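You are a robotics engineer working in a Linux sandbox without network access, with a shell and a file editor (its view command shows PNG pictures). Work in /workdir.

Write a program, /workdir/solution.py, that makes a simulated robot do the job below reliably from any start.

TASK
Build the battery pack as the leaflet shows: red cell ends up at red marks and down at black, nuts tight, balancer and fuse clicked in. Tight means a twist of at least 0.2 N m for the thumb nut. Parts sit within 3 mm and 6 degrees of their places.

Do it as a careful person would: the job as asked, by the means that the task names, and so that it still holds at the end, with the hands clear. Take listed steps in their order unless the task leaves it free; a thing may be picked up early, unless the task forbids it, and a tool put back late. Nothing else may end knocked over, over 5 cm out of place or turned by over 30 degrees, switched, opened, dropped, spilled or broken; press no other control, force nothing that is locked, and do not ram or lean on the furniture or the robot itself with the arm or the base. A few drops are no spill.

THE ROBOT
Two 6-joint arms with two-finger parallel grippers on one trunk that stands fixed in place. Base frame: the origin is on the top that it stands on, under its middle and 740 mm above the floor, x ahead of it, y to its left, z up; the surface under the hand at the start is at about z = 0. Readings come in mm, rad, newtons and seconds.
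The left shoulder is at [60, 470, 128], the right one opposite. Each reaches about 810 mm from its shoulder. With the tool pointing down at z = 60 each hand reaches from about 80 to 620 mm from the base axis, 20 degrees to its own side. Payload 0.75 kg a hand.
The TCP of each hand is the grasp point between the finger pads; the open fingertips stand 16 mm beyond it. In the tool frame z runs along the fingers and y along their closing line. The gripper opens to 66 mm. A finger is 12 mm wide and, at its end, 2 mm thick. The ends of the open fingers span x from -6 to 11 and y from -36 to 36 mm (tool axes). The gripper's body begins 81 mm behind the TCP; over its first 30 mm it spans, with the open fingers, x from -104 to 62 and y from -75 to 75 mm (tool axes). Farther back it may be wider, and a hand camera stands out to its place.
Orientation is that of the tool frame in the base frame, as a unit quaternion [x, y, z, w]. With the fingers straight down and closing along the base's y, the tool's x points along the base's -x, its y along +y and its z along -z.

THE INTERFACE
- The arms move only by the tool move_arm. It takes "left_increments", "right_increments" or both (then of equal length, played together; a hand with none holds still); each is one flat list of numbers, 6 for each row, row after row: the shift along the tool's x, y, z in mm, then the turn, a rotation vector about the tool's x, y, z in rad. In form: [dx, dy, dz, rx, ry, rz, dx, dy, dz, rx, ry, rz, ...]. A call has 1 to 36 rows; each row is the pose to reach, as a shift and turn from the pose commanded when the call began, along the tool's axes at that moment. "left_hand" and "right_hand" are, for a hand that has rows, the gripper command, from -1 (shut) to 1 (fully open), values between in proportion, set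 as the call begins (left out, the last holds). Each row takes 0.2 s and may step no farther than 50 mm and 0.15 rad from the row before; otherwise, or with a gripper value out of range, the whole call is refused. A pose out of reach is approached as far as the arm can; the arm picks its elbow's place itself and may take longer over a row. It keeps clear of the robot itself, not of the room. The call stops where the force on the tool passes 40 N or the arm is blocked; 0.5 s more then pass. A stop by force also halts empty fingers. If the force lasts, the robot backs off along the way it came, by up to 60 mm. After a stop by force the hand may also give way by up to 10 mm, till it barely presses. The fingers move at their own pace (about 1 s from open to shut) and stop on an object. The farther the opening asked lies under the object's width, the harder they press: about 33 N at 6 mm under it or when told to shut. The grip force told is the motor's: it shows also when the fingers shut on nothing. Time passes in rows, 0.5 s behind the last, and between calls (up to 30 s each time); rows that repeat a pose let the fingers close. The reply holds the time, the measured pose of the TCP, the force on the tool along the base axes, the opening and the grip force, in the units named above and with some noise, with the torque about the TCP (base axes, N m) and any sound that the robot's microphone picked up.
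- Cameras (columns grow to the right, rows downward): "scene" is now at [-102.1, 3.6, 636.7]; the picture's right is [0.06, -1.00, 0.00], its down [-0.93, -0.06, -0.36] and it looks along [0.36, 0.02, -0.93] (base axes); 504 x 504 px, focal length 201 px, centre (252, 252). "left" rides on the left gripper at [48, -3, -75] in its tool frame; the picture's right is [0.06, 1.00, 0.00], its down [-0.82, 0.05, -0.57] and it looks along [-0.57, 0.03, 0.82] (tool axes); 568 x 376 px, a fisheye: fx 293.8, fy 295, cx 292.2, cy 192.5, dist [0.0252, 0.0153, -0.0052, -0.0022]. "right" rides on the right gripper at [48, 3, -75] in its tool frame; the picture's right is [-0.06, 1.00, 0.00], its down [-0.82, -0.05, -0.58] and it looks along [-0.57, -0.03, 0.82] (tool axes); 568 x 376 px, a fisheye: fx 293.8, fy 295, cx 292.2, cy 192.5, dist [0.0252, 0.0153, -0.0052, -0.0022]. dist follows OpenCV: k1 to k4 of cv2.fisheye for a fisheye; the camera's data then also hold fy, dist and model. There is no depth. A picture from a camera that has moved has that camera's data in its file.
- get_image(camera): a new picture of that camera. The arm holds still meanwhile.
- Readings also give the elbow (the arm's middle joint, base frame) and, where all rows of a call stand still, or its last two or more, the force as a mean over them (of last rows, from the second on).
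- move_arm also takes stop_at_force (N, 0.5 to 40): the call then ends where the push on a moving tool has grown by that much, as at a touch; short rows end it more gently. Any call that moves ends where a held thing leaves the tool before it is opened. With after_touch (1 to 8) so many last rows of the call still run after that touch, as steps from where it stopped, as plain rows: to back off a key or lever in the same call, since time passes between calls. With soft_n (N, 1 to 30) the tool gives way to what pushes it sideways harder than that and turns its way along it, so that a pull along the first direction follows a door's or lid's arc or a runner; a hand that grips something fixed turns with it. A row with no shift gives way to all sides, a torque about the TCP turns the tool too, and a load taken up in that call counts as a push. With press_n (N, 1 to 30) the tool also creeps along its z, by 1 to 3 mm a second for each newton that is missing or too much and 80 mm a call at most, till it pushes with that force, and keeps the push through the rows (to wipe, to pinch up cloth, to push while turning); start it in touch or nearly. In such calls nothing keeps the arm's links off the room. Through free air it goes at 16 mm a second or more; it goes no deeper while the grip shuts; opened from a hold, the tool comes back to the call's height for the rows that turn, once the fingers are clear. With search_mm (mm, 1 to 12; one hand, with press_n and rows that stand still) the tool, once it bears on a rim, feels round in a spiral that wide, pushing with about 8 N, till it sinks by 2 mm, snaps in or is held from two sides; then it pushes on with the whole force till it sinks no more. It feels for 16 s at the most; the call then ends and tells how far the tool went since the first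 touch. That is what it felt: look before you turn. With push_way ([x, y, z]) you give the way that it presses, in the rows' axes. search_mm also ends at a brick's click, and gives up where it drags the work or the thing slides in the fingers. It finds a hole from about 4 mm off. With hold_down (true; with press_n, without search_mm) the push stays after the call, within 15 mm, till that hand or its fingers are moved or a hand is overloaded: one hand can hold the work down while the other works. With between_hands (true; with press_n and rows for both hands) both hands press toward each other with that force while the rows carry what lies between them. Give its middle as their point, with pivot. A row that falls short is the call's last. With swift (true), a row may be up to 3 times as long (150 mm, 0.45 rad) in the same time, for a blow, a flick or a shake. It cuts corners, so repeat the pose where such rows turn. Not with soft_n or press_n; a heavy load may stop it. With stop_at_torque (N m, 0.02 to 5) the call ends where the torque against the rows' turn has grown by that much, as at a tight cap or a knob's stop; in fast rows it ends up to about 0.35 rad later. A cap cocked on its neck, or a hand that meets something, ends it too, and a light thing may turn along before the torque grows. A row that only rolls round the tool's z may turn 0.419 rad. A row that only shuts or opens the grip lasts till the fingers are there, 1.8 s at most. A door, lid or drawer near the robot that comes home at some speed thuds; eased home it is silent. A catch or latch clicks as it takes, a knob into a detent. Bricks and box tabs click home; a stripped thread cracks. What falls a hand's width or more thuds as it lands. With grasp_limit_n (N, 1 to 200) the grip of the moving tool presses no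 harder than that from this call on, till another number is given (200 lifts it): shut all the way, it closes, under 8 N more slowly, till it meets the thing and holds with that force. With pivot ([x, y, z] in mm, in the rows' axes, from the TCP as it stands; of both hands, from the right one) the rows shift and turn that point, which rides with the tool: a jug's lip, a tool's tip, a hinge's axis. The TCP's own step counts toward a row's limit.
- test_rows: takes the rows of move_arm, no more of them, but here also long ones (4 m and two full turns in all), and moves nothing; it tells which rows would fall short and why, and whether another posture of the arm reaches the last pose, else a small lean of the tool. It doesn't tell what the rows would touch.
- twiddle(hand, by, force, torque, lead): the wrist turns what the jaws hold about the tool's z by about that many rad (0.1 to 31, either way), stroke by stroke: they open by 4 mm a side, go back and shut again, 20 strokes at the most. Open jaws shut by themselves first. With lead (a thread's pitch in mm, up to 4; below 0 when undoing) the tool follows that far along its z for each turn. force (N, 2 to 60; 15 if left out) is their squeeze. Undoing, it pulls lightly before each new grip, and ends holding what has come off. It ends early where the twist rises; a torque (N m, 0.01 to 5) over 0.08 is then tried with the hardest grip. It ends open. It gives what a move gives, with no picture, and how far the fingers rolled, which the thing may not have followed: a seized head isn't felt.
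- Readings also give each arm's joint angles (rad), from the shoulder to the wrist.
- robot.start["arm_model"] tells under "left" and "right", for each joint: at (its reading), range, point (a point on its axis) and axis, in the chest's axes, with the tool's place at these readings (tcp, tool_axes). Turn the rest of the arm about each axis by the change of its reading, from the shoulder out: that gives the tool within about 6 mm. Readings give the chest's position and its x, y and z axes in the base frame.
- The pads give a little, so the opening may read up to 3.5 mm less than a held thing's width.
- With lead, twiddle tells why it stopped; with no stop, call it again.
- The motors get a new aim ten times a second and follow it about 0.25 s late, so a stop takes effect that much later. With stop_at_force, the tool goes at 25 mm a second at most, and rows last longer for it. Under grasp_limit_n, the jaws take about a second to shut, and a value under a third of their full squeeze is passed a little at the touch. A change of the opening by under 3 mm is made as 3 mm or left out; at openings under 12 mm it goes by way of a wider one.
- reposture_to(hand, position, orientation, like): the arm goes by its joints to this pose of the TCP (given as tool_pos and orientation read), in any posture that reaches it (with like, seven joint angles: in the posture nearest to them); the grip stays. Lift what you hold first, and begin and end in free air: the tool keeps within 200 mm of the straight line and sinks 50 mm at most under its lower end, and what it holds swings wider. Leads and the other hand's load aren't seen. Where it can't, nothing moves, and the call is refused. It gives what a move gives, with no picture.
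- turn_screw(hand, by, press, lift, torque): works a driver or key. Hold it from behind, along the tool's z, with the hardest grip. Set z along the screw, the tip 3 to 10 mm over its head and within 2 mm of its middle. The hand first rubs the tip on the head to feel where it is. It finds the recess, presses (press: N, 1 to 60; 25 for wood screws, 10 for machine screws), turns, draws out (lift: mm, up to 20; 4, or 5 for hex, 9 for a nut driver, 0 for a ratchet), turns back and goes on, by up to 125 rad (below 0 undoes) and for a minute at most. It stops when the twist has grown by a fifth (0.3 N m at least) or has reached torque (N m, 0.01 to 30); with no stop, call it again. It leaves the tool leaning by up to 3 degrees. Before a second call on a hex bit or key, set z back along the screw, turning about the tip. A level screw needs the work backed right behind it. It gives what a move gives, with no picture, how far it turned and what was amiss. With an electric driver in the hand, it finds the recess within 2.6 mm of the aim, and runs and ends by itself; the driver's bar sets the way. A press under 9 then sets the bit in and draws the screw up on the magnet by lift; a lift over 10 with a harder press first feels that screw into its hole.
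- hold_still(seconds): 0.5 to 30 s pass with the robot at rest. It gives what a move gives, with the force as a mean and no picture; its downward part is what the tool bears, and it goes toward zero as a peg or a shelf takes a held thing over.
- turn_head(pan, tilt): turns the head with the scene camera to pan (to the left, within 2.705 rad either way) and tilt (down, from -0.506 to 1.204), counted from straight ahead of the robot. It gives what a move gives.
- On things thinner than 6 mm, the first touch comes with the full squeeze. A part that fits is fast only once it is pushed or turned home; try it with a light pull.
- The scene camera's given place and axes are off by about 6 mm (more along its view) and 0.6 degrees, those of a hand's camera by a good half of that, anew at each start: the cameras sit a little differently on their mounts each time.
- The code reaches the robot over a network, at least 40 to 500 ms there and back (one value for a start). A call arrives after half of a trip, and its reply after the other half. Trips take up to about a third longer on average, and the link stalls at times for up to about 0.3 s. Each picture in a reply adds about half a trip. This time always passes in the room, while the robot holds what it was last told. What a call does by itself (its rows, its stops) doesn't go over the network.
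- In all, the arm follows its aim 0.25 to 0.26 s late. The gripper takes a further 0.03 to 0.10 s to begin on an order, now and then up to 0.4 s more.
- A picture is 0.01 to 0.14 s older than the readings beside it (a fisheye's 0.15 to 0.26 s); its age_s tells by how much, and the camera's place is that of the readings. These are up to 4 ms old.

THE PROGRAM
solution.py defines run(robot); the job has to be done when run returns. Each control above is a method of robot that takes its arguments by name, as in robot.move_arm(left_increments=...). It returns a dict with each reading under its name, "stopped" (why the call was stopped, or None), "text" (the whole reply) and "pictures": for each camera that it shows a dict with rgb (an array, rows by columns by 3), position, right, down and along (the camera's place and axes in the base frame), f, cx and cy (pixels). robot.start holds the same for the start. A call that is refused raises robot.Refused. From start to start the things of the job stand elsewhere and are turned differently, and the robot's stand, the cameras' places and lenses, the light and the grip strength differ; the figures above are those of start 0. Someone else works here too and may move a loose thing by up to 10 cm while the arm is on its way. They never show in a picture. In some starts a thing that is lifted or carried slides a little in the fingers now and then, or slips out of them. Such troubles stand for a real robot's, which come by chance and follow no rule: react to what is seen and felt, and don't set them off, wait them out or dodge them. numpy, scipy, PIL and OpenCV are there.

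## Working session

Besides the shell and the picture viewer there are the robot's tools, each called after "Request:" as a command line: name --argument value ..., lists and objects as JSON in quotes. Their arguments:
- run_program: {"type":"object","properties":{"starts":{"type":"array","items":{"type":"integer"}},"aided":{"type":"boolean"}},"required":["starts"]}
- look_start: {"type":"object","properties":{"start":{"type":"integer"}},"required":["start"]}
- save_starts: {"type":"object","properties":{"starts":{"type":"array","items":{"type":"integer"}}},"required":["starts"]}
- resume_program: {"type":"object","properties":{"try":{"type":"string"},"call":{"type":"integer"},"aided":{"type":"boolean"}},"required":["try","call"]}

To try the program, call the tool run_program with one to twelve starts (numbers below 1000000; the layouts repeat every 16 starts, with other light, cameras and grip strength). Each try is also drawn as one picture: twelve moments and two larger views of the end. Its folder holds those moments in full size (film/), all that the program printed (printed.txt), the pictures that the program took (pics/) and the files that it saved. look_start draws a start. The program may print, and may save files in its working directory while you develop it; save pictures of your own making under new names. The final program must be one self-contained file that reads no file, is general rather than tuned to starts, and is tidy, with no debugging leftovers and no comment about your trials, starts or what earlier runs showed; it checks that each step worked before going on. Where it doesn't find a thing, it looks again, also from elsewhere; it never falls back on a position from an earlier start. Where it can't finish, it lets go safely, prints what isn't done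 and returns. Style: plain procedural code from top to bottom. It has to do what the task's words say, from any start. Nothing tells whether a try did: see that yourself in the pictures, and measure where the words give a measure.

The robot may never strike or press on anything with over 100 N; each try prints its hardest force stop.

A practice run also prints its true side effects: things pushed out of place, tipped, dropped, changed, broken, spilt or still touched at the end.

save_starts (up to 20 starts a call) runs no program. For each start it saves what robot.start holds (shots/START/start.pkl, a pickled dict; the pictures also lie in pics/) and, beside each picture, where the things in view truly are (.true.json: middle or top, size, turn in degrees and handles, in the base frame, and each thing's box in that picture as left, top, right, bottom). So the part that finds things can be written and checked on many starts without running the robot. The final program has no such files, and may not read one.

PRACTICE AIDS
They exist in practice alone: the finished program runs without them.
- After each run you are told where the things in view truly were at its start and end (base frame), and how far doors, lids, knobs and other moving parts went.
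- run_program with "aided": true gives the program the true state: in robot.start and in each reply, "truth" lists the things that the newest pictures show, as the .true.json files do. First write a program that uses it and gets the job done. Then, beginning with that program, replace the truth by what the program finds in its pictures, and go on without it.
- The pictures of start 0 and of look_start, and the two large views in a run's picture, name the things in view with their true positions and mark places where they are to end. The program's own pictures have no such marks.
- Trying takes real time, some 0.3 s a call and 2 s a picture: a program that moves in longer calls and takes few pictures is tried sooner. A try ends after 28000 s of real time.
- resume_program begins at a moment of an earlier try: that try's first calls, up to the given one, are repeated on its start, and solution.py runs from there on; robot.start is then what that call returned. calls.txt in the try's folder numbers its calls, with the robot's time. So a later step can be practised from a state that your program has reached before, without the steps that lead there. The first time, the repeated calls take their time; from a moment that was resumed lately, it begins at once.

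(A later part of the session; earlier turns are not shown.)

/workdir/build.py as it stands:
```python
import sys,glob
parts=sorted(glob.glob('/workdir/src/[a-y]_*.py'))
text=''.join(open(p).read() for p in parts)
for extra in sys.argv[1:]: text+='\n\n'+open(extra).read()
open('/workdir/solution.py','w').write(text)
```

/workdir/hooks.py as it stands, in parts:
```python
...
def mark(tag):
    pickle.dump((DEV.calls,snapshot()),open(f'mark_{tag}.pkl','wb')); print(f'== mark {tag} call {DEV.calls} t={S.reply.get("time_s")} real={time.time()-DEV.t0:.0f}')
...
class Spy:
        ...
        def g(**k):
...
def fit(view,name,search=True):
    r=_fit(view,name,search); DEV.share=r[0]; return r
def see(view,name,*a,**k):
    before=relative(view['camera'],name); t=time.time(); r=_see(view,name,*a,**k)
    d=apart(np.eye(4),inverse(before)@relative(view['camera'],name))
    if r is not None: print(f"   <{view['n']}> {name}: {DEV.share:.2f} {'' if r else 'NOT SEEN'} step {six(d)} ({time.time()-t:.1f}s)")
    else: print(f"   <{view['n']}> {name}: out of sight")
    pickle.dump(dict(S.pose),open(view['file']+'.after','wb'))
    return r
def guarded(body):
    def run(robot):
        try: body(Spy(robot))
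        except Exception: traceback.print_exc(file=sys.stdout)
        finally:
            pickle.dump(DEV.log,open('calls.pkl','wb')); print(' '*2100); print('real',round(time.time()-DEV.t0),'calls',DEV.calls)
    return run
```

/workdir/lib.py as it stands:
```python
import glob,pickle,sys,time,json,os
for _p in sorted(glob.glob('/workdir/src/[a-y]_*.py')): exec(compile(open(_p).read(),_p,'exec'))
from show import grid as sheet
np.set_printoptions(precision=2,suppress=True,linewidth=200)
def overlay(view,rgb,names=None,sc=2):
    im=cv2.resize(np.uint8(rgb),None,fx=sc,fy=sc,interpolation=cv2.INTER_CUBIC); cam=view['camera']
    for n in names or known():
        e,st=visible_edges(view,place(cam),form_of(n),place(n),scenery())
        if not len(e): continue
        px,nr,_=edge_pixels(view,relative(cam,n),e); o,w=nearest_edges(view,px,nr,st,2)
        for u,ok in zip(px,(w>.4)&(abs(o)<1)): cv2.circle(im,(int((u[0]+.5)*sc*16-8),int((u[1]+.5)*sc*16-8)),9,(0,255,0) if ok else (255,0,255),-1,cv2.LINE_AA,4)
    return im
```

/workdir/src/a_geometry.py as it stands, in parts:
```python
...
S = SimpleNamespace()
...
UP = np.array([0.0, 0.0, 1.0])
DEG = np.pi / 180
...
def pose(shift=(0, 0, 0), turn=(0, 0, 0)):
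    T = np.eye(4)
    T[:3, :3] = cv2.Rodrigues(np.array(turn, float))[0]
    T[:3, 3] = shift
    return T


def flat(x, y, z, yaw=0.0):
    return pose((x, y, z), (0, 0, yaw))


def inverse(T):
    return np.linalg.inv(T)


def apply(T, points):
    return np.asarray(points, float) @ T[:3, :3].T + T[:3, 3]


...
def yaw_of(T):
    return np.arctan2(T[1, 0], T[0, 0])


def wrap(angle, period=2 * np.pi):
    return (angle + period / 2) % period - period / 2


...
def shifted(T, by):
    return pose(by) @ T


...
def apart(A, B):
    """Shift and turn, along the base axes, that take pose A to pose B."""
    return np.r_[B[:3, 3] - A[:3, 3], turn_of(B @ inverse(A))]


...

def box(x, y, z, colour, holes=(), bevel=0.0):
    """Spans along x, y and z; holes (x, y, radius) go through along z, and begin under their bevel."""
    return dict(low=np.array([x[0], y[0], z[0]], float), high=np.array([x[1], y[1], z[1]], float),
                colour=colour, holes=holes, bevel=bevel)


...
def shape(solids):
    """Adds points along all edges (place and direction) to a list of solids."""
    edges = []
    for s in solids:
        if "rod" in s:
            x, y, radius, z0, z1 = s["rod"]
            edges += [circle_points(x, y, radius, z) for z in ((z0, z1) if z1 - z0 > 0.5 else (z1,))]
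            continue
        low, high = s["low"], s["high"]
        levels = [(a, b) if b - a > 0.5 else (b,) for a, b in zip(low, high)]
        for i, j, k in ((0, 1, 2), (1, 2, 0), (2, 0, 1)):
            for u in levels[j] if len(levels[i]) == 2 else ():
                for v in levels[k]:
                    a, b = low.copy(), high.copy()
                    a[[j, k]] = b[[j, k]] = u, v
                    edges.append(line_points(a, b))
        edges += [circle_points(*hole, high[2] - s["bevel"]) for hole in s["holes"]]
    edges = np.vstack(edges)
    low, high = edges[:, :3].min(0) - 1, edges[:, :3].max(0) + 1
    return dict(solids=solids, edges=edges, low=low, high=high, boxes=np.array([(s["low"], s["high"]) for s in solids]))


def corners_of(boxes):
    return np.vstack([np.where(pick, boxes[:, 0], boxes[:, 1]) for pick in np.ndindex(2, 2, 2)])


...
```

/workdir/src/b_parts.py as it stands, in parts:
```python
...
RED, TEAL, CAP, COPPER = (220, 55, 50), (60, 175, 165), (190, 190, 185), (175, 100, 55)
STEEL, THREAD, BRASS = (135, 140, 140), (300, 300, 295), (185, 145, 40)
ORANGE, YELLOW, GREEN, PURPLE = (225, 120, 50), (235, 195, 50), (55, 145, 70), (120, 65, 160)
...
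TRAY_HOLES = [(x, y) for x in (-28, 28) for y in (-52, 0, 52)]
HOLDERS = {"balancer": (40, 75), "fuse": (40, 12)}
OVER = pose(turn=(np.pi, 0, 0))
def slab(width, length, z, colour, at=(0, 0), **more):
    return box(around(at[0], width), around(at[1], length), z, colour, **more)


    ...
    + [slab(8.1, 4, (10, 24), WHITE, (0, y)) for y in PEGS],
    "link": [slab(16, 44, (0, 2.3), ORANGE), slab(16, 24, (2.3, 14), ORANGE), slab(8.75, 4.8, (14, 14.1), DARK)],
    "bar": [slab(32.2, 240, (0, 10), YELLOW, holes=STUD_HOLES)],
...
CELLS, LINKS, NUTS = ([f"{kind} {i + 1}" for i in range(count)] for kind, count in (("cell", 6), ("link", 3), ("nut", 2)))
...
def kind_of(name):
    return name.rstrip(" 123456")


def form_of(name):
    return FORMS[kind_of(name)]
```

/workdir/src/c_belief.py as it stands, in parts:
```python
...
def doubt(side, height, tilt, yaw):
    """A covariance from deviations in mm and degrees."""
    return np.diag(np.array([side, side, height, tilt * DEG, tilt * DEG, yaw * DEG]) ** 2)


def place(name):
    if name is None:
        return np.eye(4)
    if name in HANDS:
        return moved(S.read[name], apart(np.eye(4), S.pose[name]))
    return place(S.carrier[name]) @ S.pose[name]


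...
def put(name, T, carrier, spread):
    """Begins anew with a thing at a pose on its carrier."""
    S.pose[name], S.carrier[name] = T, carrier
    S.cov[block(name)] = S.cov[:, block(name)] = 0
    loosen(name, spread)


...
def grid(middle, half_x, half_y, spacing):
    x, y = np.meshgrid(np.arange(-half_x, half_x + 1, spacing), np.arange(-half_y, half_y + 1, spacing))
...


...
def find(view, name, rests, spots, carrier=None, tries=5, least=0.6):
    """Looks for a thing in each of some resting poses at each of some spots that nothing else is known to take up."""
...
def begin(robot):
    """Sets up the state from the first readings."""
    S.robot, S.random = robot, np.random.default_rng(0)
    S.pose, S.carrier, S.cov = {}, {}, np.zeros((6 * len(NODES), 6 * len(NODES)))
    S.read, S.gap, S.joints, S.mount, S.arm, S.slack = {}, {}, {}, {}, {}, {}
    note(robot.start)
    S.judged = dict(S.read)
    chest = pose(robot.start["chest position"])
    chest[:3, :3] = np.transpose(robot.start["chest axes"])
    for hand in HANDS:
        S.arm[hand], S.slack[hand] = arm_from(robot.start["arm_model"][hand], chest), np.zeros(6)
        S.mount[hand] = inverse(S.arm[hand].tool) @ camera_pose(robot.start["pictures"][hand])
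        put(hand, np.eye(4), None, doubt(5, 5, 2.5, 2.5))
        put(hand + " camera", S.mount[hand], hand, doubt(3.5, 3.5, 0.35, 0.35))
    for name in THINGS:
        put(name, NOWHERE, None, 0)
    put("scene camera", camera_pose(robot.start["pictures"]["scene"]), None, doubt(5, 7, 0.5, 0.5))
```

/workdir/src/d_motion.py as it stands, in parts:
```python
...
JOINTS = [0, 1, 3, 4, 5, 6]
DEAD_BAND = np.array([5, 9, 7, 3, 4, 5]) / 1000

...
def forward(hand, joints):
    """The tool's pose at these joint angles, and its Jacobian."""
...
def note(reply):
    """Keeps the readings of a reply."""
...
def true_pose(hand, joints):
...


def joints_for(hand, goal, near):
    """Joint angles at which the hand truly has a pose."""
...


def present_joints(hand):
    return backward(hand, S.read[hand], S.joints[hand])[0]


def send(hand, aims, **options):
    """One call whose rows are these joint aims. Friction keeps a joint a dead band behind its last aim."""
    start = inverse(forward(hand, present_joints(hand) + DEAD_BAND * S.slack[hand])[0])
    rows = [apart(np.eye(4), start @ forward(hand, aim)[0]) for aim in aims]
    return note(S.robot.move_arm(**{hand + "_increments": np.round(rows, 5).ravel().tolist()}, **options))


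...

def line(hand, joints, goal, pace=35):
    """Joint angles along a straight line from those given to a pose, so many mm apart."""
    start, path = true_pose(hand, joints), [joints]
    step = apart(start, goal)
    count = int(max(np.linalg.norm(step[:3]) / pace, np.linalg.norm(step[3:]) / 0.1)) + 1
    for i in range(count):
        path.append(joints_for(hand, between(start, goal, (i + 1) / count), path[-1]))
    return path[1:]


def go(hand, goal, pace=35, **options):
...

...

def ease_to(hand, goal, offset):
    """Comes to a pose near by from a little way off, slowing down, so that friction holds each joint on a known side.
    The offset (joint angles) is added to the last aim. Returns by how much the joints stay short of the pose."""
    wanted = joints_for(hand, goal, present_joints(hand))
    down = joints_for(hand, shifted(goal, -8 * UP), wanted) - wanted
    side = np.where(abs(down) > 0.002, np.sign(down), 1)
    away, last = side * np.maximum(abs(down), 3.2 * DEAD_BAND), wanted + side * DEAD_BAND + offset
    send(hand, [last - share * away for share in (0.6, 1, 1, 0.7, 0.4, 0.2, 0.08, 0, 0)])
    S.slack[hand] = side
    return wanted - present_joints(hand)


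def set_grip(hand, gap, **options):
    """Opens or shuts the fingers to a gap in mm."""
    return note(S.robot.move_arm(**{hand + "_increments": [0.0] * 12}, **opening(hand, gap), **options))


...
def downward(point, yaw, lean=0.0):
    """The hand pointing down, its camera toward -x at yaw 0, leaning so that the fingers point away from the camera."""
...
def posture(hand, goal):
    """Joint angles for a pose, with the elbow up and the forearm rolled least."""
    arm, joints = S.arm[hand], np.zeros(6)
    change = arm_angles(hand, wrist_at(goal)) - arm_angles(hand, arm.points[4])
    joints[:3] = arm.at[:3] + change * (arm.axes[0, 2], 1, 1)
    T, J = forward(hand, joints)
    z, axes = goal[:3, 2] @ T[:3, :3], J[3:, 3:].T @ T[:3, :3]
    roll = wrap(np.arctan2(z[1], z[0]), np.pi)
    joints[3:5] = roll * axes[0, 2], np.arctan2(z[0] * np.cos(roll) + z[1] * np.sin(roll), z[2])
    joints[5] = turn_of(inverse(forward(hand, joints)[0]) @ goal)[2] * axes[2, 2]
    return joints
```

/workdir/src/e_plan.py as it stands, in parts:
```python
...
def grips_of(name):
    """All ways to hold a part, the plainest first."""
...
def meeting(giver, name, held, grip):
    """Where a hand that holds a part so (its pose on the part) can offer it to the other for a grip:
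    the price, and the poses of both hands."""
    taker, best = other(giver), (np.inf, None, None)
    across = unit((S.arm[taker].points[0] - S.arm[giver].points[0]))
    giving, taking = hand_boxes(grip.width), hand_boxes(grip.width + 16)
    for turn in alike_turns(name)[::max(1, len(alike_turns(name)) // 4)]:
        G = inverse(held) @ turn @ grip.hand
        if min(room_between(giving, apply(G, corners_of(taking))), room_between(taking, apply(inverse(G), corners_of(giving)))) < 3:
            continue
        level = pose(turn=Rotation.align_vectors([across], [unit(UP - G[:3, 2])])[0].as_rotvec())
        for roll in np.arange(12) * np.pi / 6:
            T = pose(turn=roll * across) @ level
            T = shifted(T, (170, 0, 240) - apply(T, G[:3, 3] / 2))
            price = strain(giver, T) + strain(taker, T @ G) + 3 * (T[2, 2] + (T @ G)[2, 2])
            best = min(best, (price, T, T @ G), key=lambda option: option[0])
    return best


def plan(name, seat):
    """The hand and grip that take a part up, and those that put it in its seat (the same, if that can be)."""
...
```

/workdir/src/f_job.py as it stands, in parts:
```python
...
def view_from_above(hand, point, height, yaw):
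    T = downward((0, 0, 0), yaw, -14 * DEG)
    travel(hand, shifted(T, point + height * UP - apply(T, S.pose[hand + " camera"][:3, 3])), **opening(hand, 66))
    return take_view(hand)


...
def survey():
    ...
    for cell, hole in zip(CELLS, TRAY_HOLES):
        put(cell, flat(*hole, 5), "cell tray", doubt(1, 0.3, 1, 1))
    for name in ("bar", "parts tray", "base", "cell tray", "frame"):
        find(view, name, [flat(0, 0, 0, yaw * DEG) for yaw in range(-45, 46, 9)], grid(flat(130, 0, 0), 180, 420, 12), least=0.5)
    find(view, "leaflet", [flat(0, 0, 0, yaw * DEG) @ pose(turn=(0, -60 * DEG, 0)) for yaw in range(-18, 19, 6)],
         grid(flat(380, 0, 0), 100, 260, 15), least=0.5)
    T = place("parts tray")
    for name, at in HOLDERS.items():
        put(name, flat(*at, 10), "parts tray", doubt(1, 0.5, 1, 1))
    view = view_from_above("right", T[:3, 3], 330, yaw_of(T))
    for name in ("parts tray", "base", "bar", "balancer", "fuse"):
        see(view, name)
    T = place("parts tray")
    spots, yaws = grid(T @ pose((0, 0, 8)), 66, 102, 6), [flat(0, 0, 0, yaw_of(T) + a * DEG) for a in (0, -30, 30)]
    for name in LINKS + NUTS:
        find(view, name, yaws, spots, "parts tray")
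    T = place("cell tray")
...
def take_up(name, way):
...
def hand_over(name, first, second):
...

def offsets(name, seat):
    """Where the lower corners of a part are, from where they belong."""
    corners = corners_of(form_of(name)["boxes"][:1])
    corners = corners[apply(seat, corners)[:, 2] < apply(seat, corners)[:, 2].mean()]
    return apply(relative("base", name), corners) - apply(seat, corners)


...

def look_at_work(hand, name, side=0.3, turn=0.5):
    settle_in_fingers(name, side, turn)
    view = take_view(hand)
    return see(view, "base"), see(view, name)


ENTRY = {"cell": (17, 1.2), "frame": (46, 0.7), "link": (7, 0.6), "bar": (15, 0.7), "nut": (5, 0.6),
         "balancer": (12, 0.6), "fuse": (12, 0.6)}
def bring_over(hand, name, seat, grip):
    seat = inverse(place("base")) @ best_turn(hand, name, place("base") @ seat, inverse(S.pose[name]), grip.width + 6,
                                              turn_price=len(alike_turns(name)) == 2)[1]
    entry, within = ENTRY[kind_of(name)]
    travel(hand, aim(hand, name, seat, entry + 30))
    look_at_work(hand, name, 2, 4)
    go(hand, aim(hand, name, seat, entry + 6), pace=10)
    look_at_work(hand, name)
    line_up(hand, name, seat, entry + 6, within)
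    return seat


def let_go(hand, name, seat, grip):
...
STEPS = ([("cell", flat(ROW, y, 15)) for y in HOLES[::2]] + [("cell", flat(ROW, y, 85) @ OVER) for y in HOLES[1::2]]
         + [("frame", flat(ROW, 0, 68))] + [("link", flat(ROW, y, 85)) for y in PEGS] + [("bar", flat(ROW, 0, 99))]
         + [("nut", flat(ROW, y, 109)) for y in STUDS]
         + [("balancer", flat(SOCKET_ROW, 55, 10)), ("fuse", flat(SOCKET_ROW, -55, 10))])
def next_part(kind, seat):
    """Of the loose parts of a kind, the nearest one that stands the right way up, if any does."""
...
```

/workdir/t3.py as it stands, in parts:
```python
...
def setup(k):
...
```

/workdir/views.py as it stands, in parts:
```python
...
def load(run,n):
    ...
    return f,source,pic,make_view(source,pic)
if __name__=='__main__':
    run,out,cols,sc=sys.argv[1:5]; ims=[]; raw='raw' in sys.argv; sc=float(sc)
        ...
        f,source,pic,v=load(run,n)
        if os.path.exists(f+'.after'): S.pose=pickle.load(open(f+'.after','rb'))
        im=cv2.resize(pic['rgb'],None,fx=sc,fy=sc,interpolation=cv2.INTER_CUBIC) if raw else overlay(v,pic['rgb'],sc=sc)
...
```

```bash
cd /workdir && export OMP_NUM_THREADS=1 && python3 - <<'E'
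p='src/d_motion.py'; s=open(p).read()
a=s.index('def send(hand'); b=s.index('def line(hand')
s=s[:a]+'''def send(hand, aims, trust=1.0, **options):
    """One call whose rows are these joint aims. Friction keeps a joint a dead band behind its last aim,
    so the readings tell what is commanded; trust is their weight against the aim that was sent."""
    start = inverse(forward(hand, S.aim[hand])[0])
    rows = [apart(np.eye(4), start @ forward(hand, aim)[0]) for aim in aims]
    stopped = note(S.robot.move_arm(**{hand + "_increments": np.round(rows, 5).ravel().tolist()}, **options))
    S.aim[hand] = aims[-1] + (1 if stopped else trust) * (present_joints(hand) + DEAD_BAND * S.slack[hand] - aims[-1])
    return stopped


def play(hand, path, **options):
    """Moves through joint angles, one set a row, leading each joint by its dead band. Tells why it stopped, if so."""
    joints, slack, aims, slacks = present_joints(hand), S.slack[hand], [S.aim[hand]], [S.slack[hand]]
    for following in path + path[-1:]:
        moves = abs(following - joints) > 0.0015
        joints, slack = np.where(moves, following, joints), np.where(moves, np.sign(following - joints), slack)
        last, aim = aims[-1], joints + DEAD_BAND * slack
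        step = apart(forward(hand, last)[0], forward(hand, aim)[0])
        count = int(max(np.linalg.norm(step[:3]) / 44, np.linalg.norm(step[3:]) / 0.13)) + 1
        aims += [last + (aim - last) * (i + 1) / count for i in range(count)]
        slacks += [slack] * count
    trust = 1.0 if abs(aims[-1] - aims[0]).max() > 0.1 else 0.4
    for i in range(1, len(aims), 36):
        S.slack[hand] = slacks[i:i + 36][-1]
        stopped = send(hand, aims[i:i + 36], trust, **options)
        if stopped:
            return stopped


'''+s[b:]
a=s.index('def ease_to(hand'); b=s.index('def set_grip(hand')
s=s[:a]+s[b:]
s=s.replace("np.array([5, 9, 7, 3, 4, 5])","np.array([5, 11, 7, 3, 2, 5])")
s=s.replace('''    roll = wrap(np.arctan2(z[1], z[0]), np.pi)
    joints[3:5] = roll * axes[0, 2], np.arctan2(z[0] * np.cos(roll) + z[1] * np.sin(roll), z[2])
''','''    joints[3:5] = np.arctan2(z[1], z[0]) * axes[0, 2], np.arctan2(np.hypot(z[0], z[1]), z[2])
''').replace("with the elbow up and the forearm rolled least","with the elbow up and the wrist bent the way it is for a downward tool")
open(p,'w').write(s)
p='src/c_belief.py'; s=open(p).read()
s=s.replace("S.arm, S.slack = {}, {}, {}, {}, {}, {}","S.arm, S.slack, S.aim = ({} for _ in range(7))")
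s=s.replace('''        S.mount[hand] = inverse''','''        S.aim[hand] = present_joints(hand)
        S.mount[hand] = inverse''')
open(p,'w').write(s)
p='src/f_job.py'; s=open(p).read()
a=s.index('def offsets(name'); b=s.index('def look_at_work(')
s=s[:a]+'''def offsets(name, seat, T):
    """Where the lower corners of a part at a pose are, from where they belong."""
    corners = corners_of(form_of(name)["boxes"][:1])
    corners = corners[apply(seat, corners)[:, 2] < apply(seat, corners)[:, 2].mean()]
    return apply(inverse(place("base")) @ T, corners) - apply(seat, corners)


def line_up(hand, name, seat, lift, within):
    """Sets the joints so that the shoulder alone can lower the part to a height over its seat; the others
    then stay where friction holds them. Returns the joint angles for that height."""
    wanted = joints_for(hand, aim(hand, name, seat, lift), present_joints(hand))
    shoulder = np.eye(6)[1]
    raised = wanted + shoulder * 6 / forward(hand, wanted)[1][2, 1]
    for attempt in range(12):
        play(hand, [raised])
        lowered = np.where(shoulder, wanted, present_joints(hand))
        miss = np.linalg.norm(offsets(name, seat, true_pose(hand, lowered) @ S.pose[name])[:, :2], axis=1).max()
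        print("line up", miss.round(2), (lowered - wanted) * 1000)
        if miss < within * (1 + 0.1 * attempt):
            break
    return lowered


def lower(hand, name, seat, entry, within, depth, force):
    """Lines a part up and lowers it to a height over its seat, or till it meets something."""
    lowered = line_up(hand, name, seat, entry - 1, within)
    path = list(np.linspace(present_joints(hand), lowered, 4)[1:])
    return play(hand, path + line(hand, lowered, aim(hand, name, seat, depth), 5), stop_at_force=force)


'''+s[b:]
s=s.replace('''    line_up(hand, name, seat, entry + 6, within)
''','')
s=s.replace("entry, within = ENTRY[kind_of(name)]","entry = ENTRY[kind_of(name)][0]")
open(p,'w').write(s)
p='src/e_plan.py'; s=open(p).read()
s=s.replace("(170, 0, 240)","(210, 0, 240)")
open(p,'w').write(s)
E
cat > exp3.py <<'E'
def step(i):
    kind,seat=STEPS[i]
    for k in range(3):
        name=next_part(kind,seat); a,b=plan(name,seat); print('---',i,name,a.hand,a.grip.width,a.grip.price,b.hand,b.grip.price)
        was=S.pose[name],S.carrier[name]
        if take_up(name,a): break
        print('FAILED take'); put(name,*was,doubt(3,1,3,3)); set_grip(a.hand,50)
    if a is not b and not hand_over(name,a,b): print('FAILED handover'); return
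    h=b.hand
    seat=bring_over(h,name,seat,b.grip); entry,within=ENTRY[kind]
    for k in range(3):
        lower(h,name,seat,entry,within,-2,12)
        look_at_work(h,name,1,3); o=offsets(name,seat,place(name)); print('offsets',o.ravel())
        if o[:,2].max()<3.5: break
        go(h,shifted(place(h),(entry+6-o[:,2].min())*UP),pace=8); look_at_work(h,name,1,3)
        go(h,aim(h,name,seat,entry+6));look_at_work(h,name)
    else: print('FAILED insert'); return
    let_go(h,name,seat,b.grip); mark(i); return True
def body(robot):
    begin(robot); survey(); mark('survey')
    for i in range(11):
        if not step(i): break
run=guarded(body)
E
cat > t5.py <<'E'
from t3 import *
setup(0); n='cell 1'; g=grips_of(n)
pr,A,B=meeting('left',n,g[0].hand,g[1]); print(pr,A,B,posture('left',A),posture('right',B),sep='\n')
E
python3 t5.py; python3 build.py hooks.py exp3.py; python3 views.py runs/008_start0 v/a.png 3 1.2 2 9 15 17 25 28
```

```text
2.3597307153240523
[[ -0.5   -0.87   0.   209.99]
 [ -0.    -0.    -1.    31.  ]
 [  0.87  -0.5   -0.   240.  ]
 [  0.     0.     0.     1.  ]]
[[ -0.5    0.87  -0.   210.01]
 [ -0.     0.     1.   -31.  ]
 [  0.87   0.5   -0.   240.  ]
 [  0.     0.     0.     1.  ]]
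[ 1.01 -0.03  2.29  2.36  0.85  0.05]
[ 1.01 -0.03  2.29  2.36  0.86  0.05]
```

View /workdir/v/a.png

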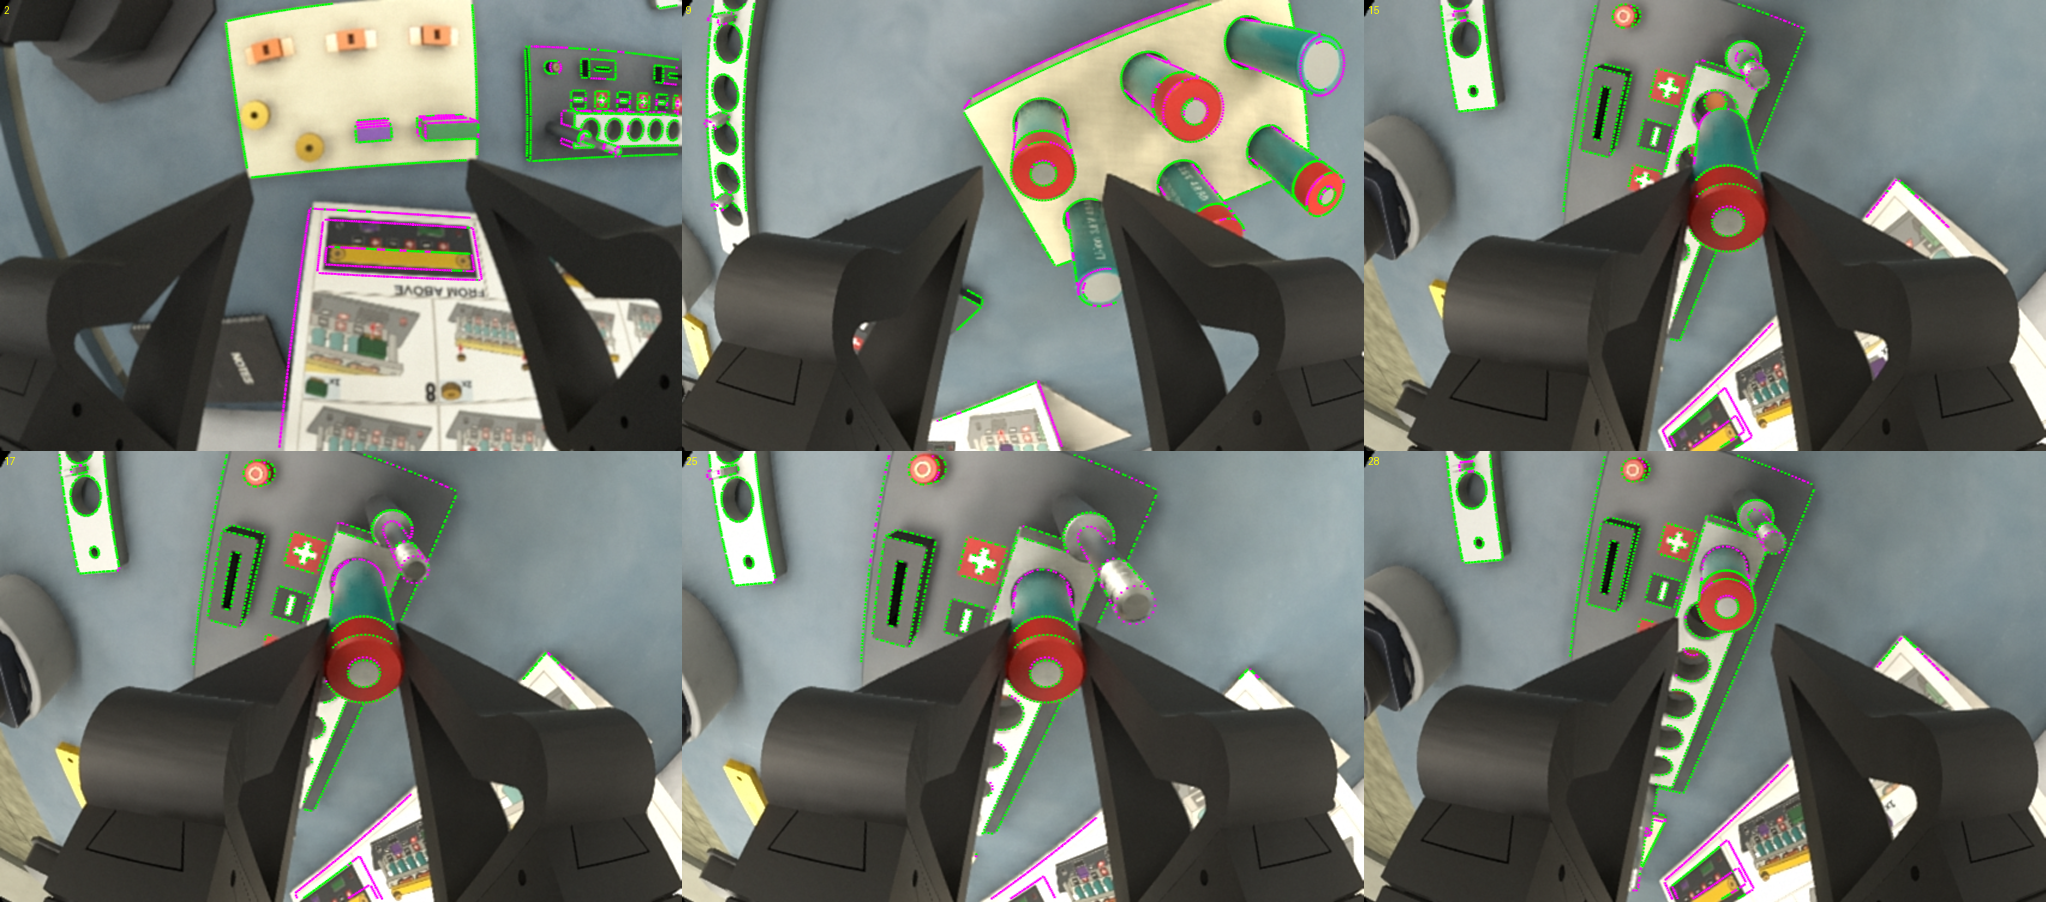

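```bash
cd /workdir && export OMP_NUM_THREADS=1 && sed -i "s/pickle.dump(dict(S.pose),open(view\['file'\]+'.after','wb'))/pickle.dump((dict(S.pose),dict(S.carrier)),open(view['file']+'.after','wb'))/" hooks.py && sed -i "s/if os.path.exists(f+'.after'): S.pose=pickle.load(open(f+'.after','rb'))/after(f)/; s/^if __name__/def after(f):\n    if os.path.exists(f+'.after'):\n        x=pickle.load(open(f+'.after','rb'))\n        if isinstance(x,dict): S.pose=x\n        else: S.pose,S.carrier=x\nif __name__/" views.py && python3 build.py hooks.py exp3.py && cat > z.py <<'E'
from views import *
ims=[]
for k in(0,1,4,8):
    f,source,pic,v=load(f'runs/008_start{k}',2); ims.append((k,cv2.resize(pic['rgb'][0:170,170:420],None,fx=3.6,fy=3.6,interpolation=cv2.INTER_CUBIC)))
sheet(ims,'v/a.png',2,1)
E
python3 z.py; grep -h -E '<2>' runs/008_start{1,4,8}/printed.txt | cut -c1-60; python3 - <<'E'
import json,glob
for t in json.load(open(glob.glob('/workdir/shots/0/pics/*scene.true.json')[0]))['things'][9:]: print(t['name'],t['size'],t['foot_top_z'])
E
cat cal.py | head -60
```

```text
   <2> parts tray: 1.00  step [-9.1  6.7 -1.5  2.2  0.2  0.7
   <2> base: 0.88  step [-1.8  0.   3.1 -0.1 -0.  -0.1] (0.3
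   <2> bar: out of sight
   <2> balancer: 0.92  step [ 2.2  1.2  0.1 -0.  -2.5 -0.6] 
   <2> fuse: 0.90  step [ 1.5  0.1  0.1 -0.1 -1.8 -0.3] (0.1
   <2> link 1: 0.77  step [-0.3  0.6 -0.   0.  -0.1 -4.4] (0
   <2> nut 1: 0.85  step [ 0.4 -0.4 -0.1  0.  -0.   5.8] (0.
   <2> parts tray: 0.99  step [-20.6   1.7   4.6   2.7   3.3
   <2> base: 0.91  step [-1.1  1.2  3.6  0.   0.1 -0.2] (0.7
   <2> bar: out of sight
   <2> balancer: 0.47 NOT SEEN step [ 0. -0.  0.  0. -0.  0.
   <2> fuse: 0.50 NOT SEEN step [ 0. -0.  0.  0. -0.  0.] (0
   <2> link 1: 0.96  step [ 0.3  0.   0.1 -0.  -0.1  0.7] (0
   <2> link 2: 0.67  step [-0.   0.7 -0.  -0.1  0.  17.8] (0
   <2> nut 1: 0.92  step [ 0.  -0.1 -0.2  0.  -0.1 -3.9] (0.
   <2> nut 2: 0.96  step [-0.2 -0.4 -0.2 -0.  -0.   0.1] (0.
   <2> parts tray: 0.90  step [-14.   29.6   4.5   5.1   3.1
   <2> base: 0.86  step [-0.3  0.6  4.6  0.4 -0.2 -0.2] (0.4
   <2> bar: out of sight
   <2> balancer: 0.45 NOT SEEN step [ 0.  0.  0. -0.  0.  0.
   <2> fuse: 0.49 NOT SEEN step [ 0. -0.  0. -0.  0.  0.] (0
   <2> nut 1: 0.82  step [ 0.8  0.2 -0.2  0.  -0.  -4.4] (0.
   <2> nut 2: 0.74  step [-0.7 -0.3 -0.   0.  -0.  -0.1] (0.
cell link [44.0, 16.0, 14.0] [8.0, 22.0]
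cell link [44.0, 16.0, 14.0] [8.0, 22.0]
cell link [44.0, 16.0, 14.0] [8.0, 22.0]
thumb nut [26.0, 26.0, 14.0] [8.0, 22.0]
thumb nut [26.0, 26.0, 14.0] [8.0, 22.0]
balancer module [44.0, 14.0, 39.0] [10.0, 49.0]
fuse [29.0, 12.0, 31.0] [10.0, 41.0]
# dev: geometry calibration by joint edge fitting over many pictures
import pickle,sys,time
exec(open('/workdir/src/a_geometry.py').read())
from show import grid
np.set_printoptions(precision=2,suppress=True,linewidth=170)
TABLE=(115,135,145)
PLATE,WHITE,RED,BLACK,INK,COPPER=(95,95,97),(210,210,203),(205,50,45),(58,58,58),(235,235,225),(175,100,55)
SOCKET,DARK,STEEL,WOOD,TEAL,CAP=(74,74,74),(22,22,22),(150,155,157),(230,220,180),(60,175,165),(190,190,185)
ORANGE,YELLOW,BRASS,GREEN,PURPLE,FINGER=(225,120,50),(235,195,50),(185,145,40),(55,145,70),(120,65,160),(45,45,43)
def base_solids(g):
    ys=[g['pitch']*(2.5-i) for i in range(6)]; z=g['plate']; x=g['row']; f=x-g['bw']/2
    s=[box(around(0,g['W']),around(0,g['L']),(0,z),PLATE),box(around(x,g['bw']),around(0,g['bl']),(z,g['top']),WHITE,[(x,y,g['hole']) for y in ys],g['bev'])]
    for i,y in enumerate(ys):
        c=BLACK if i%2 else RED; m=g['mx'];mz=g['mz']
        s+=[rod(x,y,g['cu'],(z,z+.3),COPPER),box(around(m,g['ms']),around(y,g['ms']),(z,z+.1),c),box(around(m,g['iw']),around(y,g['il']),(z,z+.2),INK),
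            box((f-.1,f),around(y,g['ms']),around(mz,g['ms']),c),box((f-.2,f),around(y,g['il']),around(mz,g['iw']),INK)]
        if i%2==0: s+=[box(around(m,g['il']),around(y,g['iw']),(z,z+.2),INK),box((f-.2,f),around(y,g['iw']),around(mz,g['il']),INK)]
    for y,l,sl,w,sw in((g['by'],g['bsl'],g['bslot'],g['bsw'],g['bslotw']),(g['fy'],g['fsl'],g['fslot'],g['fsw'],g['fslotw'])):
        s+=[box(around(g['sx'],w),around(y,l),(z,g['sz']),SOCKET),box(around(g['sx'],sw),around(y,sl),(g['sz'],g['sz']+.1),DARK)]
    for sg,c in((1,RED),(-1,(40,40,40))):
        s+=[rod(g['tx'],sg*g['ty'],g['tr'],(z,g['tz']),c),rod(g['px'],sg*g['py'],g['pr'],(z,g['pz']),(135,140,140)),rod(g['px'],sg*g['py'],g['pr'],(g['pz'],g['pz']+.1),WHITE),
            rod(g['px'],sg*g['py'],g['sr'],(g['pz'],g['s1']),(135,140,140)),rod(g['px'],sg*g['py'],g['sr'],(g['s1'],116),(300,300,295))]
    return s
def campose(pic):
    T=np.eye(4);T[:3,:3]=Rotation.from_matrix(np.array([pic['right'],pic['down'],pic['along']]).T).as_matrix();T[:3,3]=pic['position'];return T
def mkview(pic,mask=True):
    v={k:pic[k] for k in('f','fy','cx','cy','dist') if k in pic}; v['image']=cv2.GaussianBlur(pic['rgb'].astype(np.float32),(0,0),0.6); v['rgb']=pic['rgb']
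    fr=np.zeros(pic['rgb'].shape[:2],np.uint8); fr[3:-3,3:-3]=1
    if mask and 'dist' in pic:
        cv2.fillPoly(fr,[np.array([[0,180],[110,178],[218,126],[220,170],[170,376],[0,376]]),np.array([[568,180],[480,178],[382,126],[378,170],[425,376],[568,376]])],0)
    v['free']=fr; return v
def draw(v,items,sc=2):
    im=cv2.resize(v['rgb'],None,fx=sc,fy=sc,interpolation=cv2.INTER_CUBIC)
    for px,ok in items:
        for u,o in zip(px,ok): cv2.circle(im,(int((u[0]+.5)*sc*16-8),int((u[1]+.5)*sc*16-8)),10,(0,255,0) if o else (255,0,255),-1,cv2.LINE_AA,4)
    return im
def fit(v,C,form,T,things=None,spans=(8,6,4,3,2,2),search=0):
    rel=inverse(C)@T
    for k,sp in enumerate(spans):
        C=T@inverse(rel)
        if k%2==0: e,st=visible_edges(v,C,form,T,things or [(form,T)])
        px,n,J=edge_pixels(v,rel,e)
        if k==0 and search:
            best=None
            for du in range(-search,search+1,2):
                for dv in range(-search,search+1,2):
                    o,w=nearest_edges(v,px[::3]+(du,dv),n[::3],st[::3],2); 
                    if best is None or w.sum()>best[0]: best=(w.sum(),du,dv)
            rel=pose(turn=(-best[2]/v['f'],best[1]/v['f'],0))@rel; px,n,J=edge_pixels(v,rel,e)
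        o,w=nearest_edges(v,px,n,st,sp); H=np.einsum('ni,nij->nj',n,J); d=np.zeros(6)
        for it in range(6):
            ww=w/(1+((o-H@d)/(sp/4))**2)**2; d=np.linalg.solve((H.T*ww)@H+np.diag([.003]*3+[100]*3),(H.T*ww)@o)
        rel=rel@pose(d[:3],d[3:])
    return T@inverse(rel),px,(w>.5)&(np.abs(o)<1)
def calibrate(build,g,free,views,cams,T,rounds=4,prior=0.3):
    for rd in range(rounds):
        form=shape(build(g)); pert=[]
        A=np.eye(len(free)+1)*prior; b=np.zeros(len(free)+1)
        for k in free:
            g2=dict(g); g2[k]+=1e-4; pert.append(shape(build(g2)))
```

View /workdir/v/a.png

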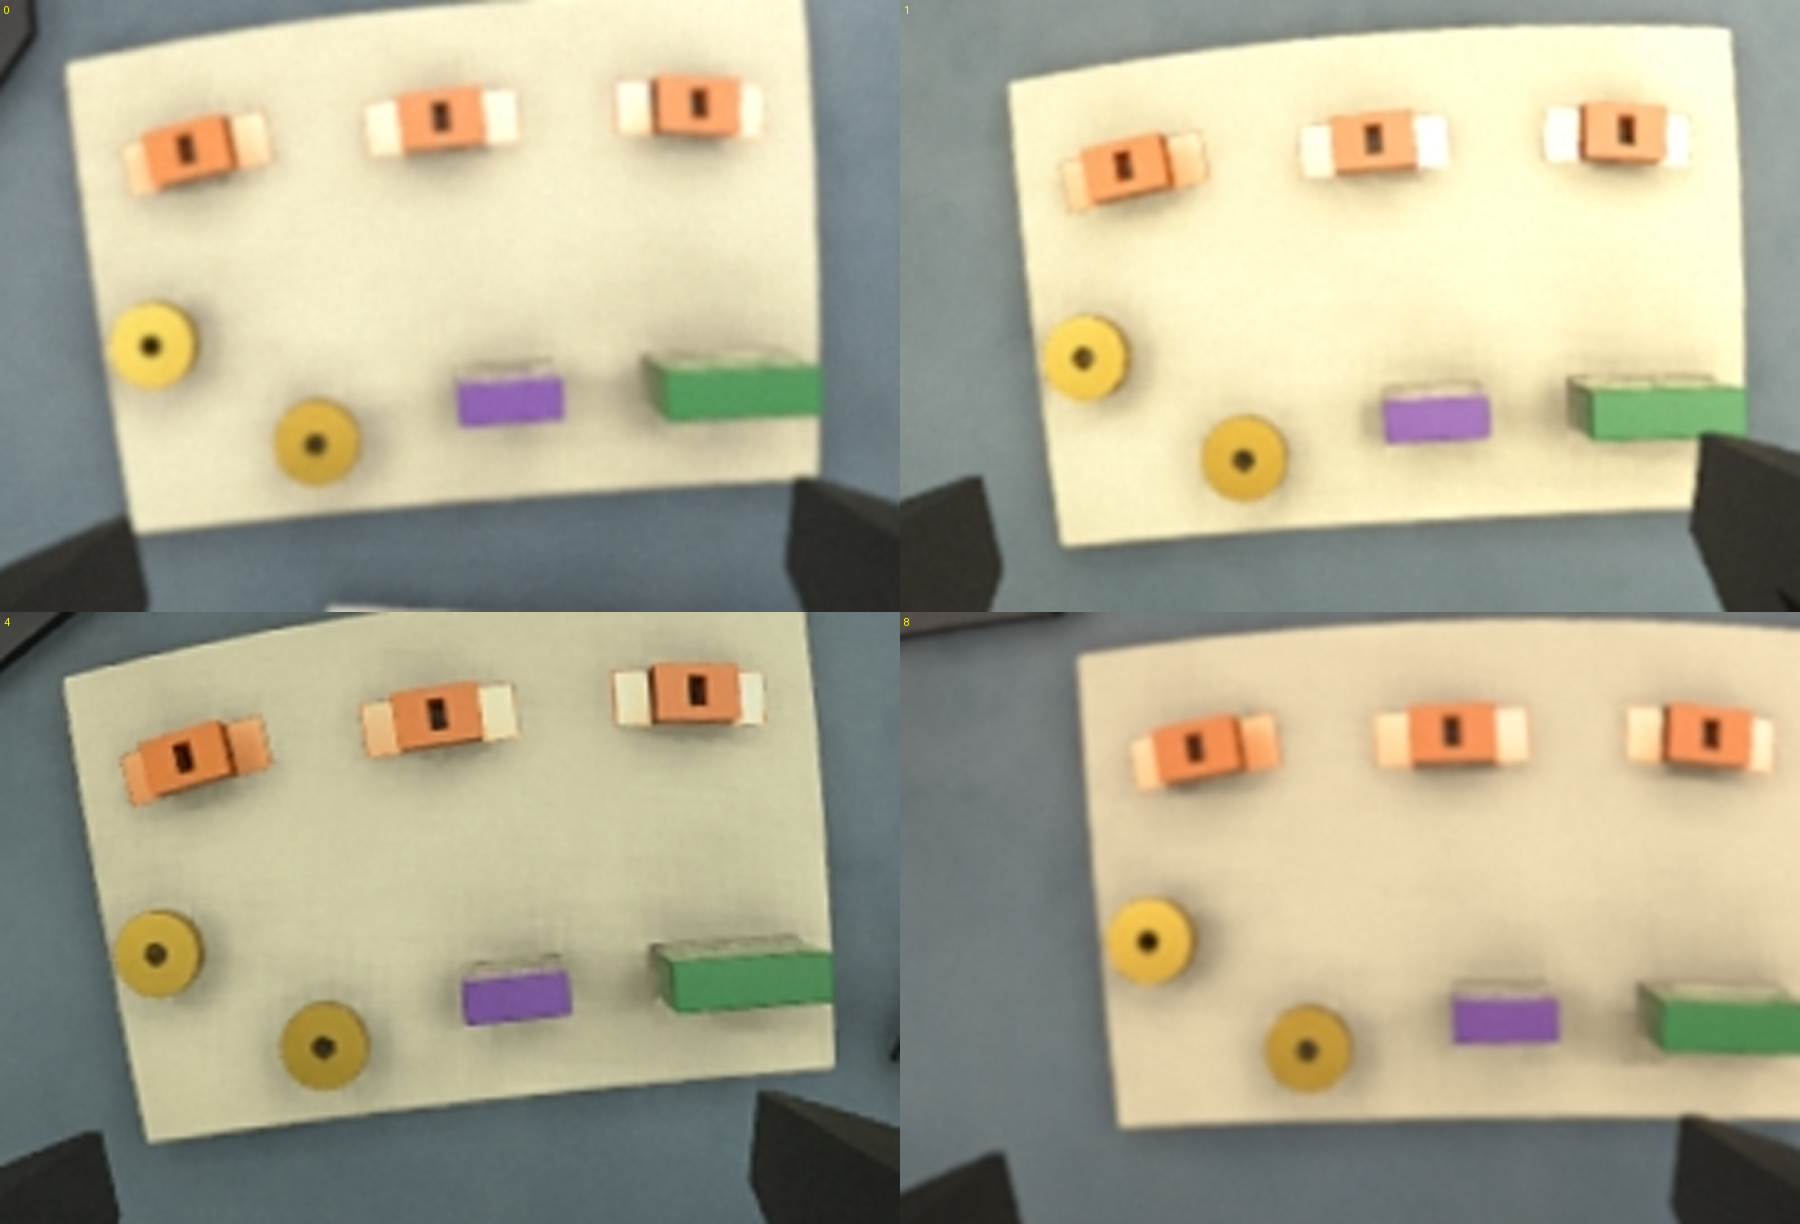

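```bash
cd /workdir && export OMP_NUM_THREADS=1 && python3 - <<'E'
p='src/a_geometry.py'; s=open(p).read()
s=s.replace('''def box(x, y, z, colour, holes=(), bevel=0.0):
    """Spans along x, y and z; holes (x, y, radius) go through along z, and begin under their bevel."""''','''def box(x, y, z, colour, holes=(), bevel=0.0, shiny=False):
    """Spans along x, y and z; holes (x, y, radius) go through along z, and begin under their bevel.
    The edges of a shiny box are not looked for."""''').replace("colour=colour, holes=holes, bevel=bevel)","colour=colour, holes=holes, bevel=bevel, shiny=shiny)")
s=s.replace('''    for s in solids:
        if "rod" in s:
            x, y, radius, z0, z1 = s["rod"]
            edges''','''    for s in [s for s in solids if not s["shiny"]]:
        if "rod" in s:
            x, y, radius, z0, z1 = s["rod"]
            edges''')
s=s.replace('''    edges = np.vstack(edges)
    low, high = edges[:, :3].min(0) - 1, edges[:, :3].max(0) + 1
    return dict(solids=solids, edges=edges, low=low, high=high, boxes=np.array([(s["low"], s["high"]) for s in solids]))
''','''    boxes = np.array([(s["low"], s["high"]) for s in solids])
    return dict(solids=solids, edges=np.vstack(edges), boxes=boxes, low=boxes.min((0, 1)) - 1, high=boxes.max((0, 1)) + 1)
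''')
open(p,'w').write(s)
p='src/b_parts.py'; s=open(p).read()
s=s.replace('slab(16, 44, (0, 2.3), ORANGE), slab(16, 24, (2.3, 14), ORANGE)','slab(16, 44, (0, 2.3), TAB, shiny=True), slab(16, 24, (2.3, 14), ORANGE)')
s=s.replace("STEEL, THREAD, BRASS = (135, 140, 140), (300, 300, 295), (185, 145, 40)","STEEL, THREAD, BRASS, TAB = (135, 140, 140), (300, 300, 295), (195, 155, 45), (235, 180, 130)")
s=s.replace('{"balancer": (40, 75), "fuse": (40, 12)}','{"balancer": (42, 75), "fuse": (42, 12)}')
open(p,'w').write(s)
p='src/f_job.py'; s=open(p).read()
s=s.replace('put(name, flat(*at, 10), "parts tray", doubt(1, 0.5, 1, 1))','put(name, flat(*at, 10), "parts tray", doubt(3, 0.5, 1, 1))')
s=s.replace("downward((0, 0, 0), yaw, -14 * DEG)","downward((0, 0, 0), yaw, -17 * DEG)")
open(p,'w').write(s)
E
cat > t6.py <<'E'
from views import *
for k in(0,1,4,8):
    f,source,pic,view=load(f'runs/008_start{k}',2)
    for name, at in HOLDERS.items(): put(name, flat(*at, 10), "parts tray", doubt(3, 0.5, 1, 1))
    for name in ("parts tray", "base", "balancer", "fuse"): print(name[:5],see(view, name),round(fit(view,name,False)[0],2),S.pose[name][:3,3],end=' ')
    T = place("parts tray"); print()
    spots, yaws = grid(T @ pose((0, 0, 8)), 66, 102, 6), [flat(0, 0, 0, yaw_of(T) + a * DEG) for a in (0, -30, 30)]
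    for name in LINKS + NUTS:
        r=find(view, name, yaws, spots, "parts tray"); print('  ',name,r,r and round(fit(view,name,False)[0],2),S.pose[name][:3,3],round(yaw_of(S.pose[name])/DEG),end=' ')
    print()
E
python3 t6.py;  python3 build.py hooks.py exp3.py
```

```text
parts True 0.81 [ 188.72 -250.93    0.1 ] base True 0.83 [206.88  40.99   0.62] balan True 0.43 [40.69 75.65  9.91] fuse False 0.46 [40.58 12.22  9.95] 
   link 1 True 0.96 [-39.63 -71.92   7.97] 5    link 2 True 0.93 [-39.63  72.42   7.86] -3    link 3 True 0.98 [-39.7    0.4    7.86] 2    nut 1 True 0.82 [ 50.45 -44.83   7.67] 30    nut 2 True 0.78 [ 15.47 -90.53   8.  ] 29 
parts True 0.99 [ 210.12 -212.52    0.13] base True 0.9 [225.41 107.43   1.06] balan True 0.91 [42.89 76.96  9.97] fuse True 1.0 [42.68 12.15 10.03] 
   link 1 True 1.0 [-40.03 -72.3    7.87] 5    link 2 True 1.0 [-39.99  72.28   7.81] -3    link 3 True 1.0 [-39.87  -0.02   7.95] 1    nut 1 True 0.84 [ 50.38 -45.16   7.74] -26    nut 2 True 0.89 [ 15.29 -90.82   7.79] -33 
parts True 0.89 [ 187.6  -268.99    0.32] base True 0.91 [177.24  12.89   0.95] balan True 0.87 [44.32 76.51  9.83] fuse True 1.0 [43.34 12.24  9.89] 
   link 1 True 1.0 [-39.81 -72.29   7.98] 5    link 2 True 1.0 [-39.8    0.24   8.09] 1    link 3 True 1.0 [-39.77  72.57   7.93] -3    nut 1 True 0.89 [ 50.63 -45.15   7.7 ] -4    nut 2 True 0.97 [ 15.45 -90.81   7.72] 27 
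parts True 0.82 [ 240.83 -306.26    0.27] base True 0.87 [218.98 -17.4    1.01] balan True 0.45 [41.04 75.92  9.78] fuse False 0.5 [40.42 12.15  9.94] 
   link 1 True 1.0 [-39.86 -71.87   7.91] 5    link 2 True 0.95 [-39.66  72.45   7.87] -3    link 3 True 0.96 [-39.77   0.49   8.1 ] 0    nut 1 True 0.82 [ 50.45 -44.82   7.59] 0    nut 2 True 0.79 [ 15.46 -90.4    8.04] -34 
```

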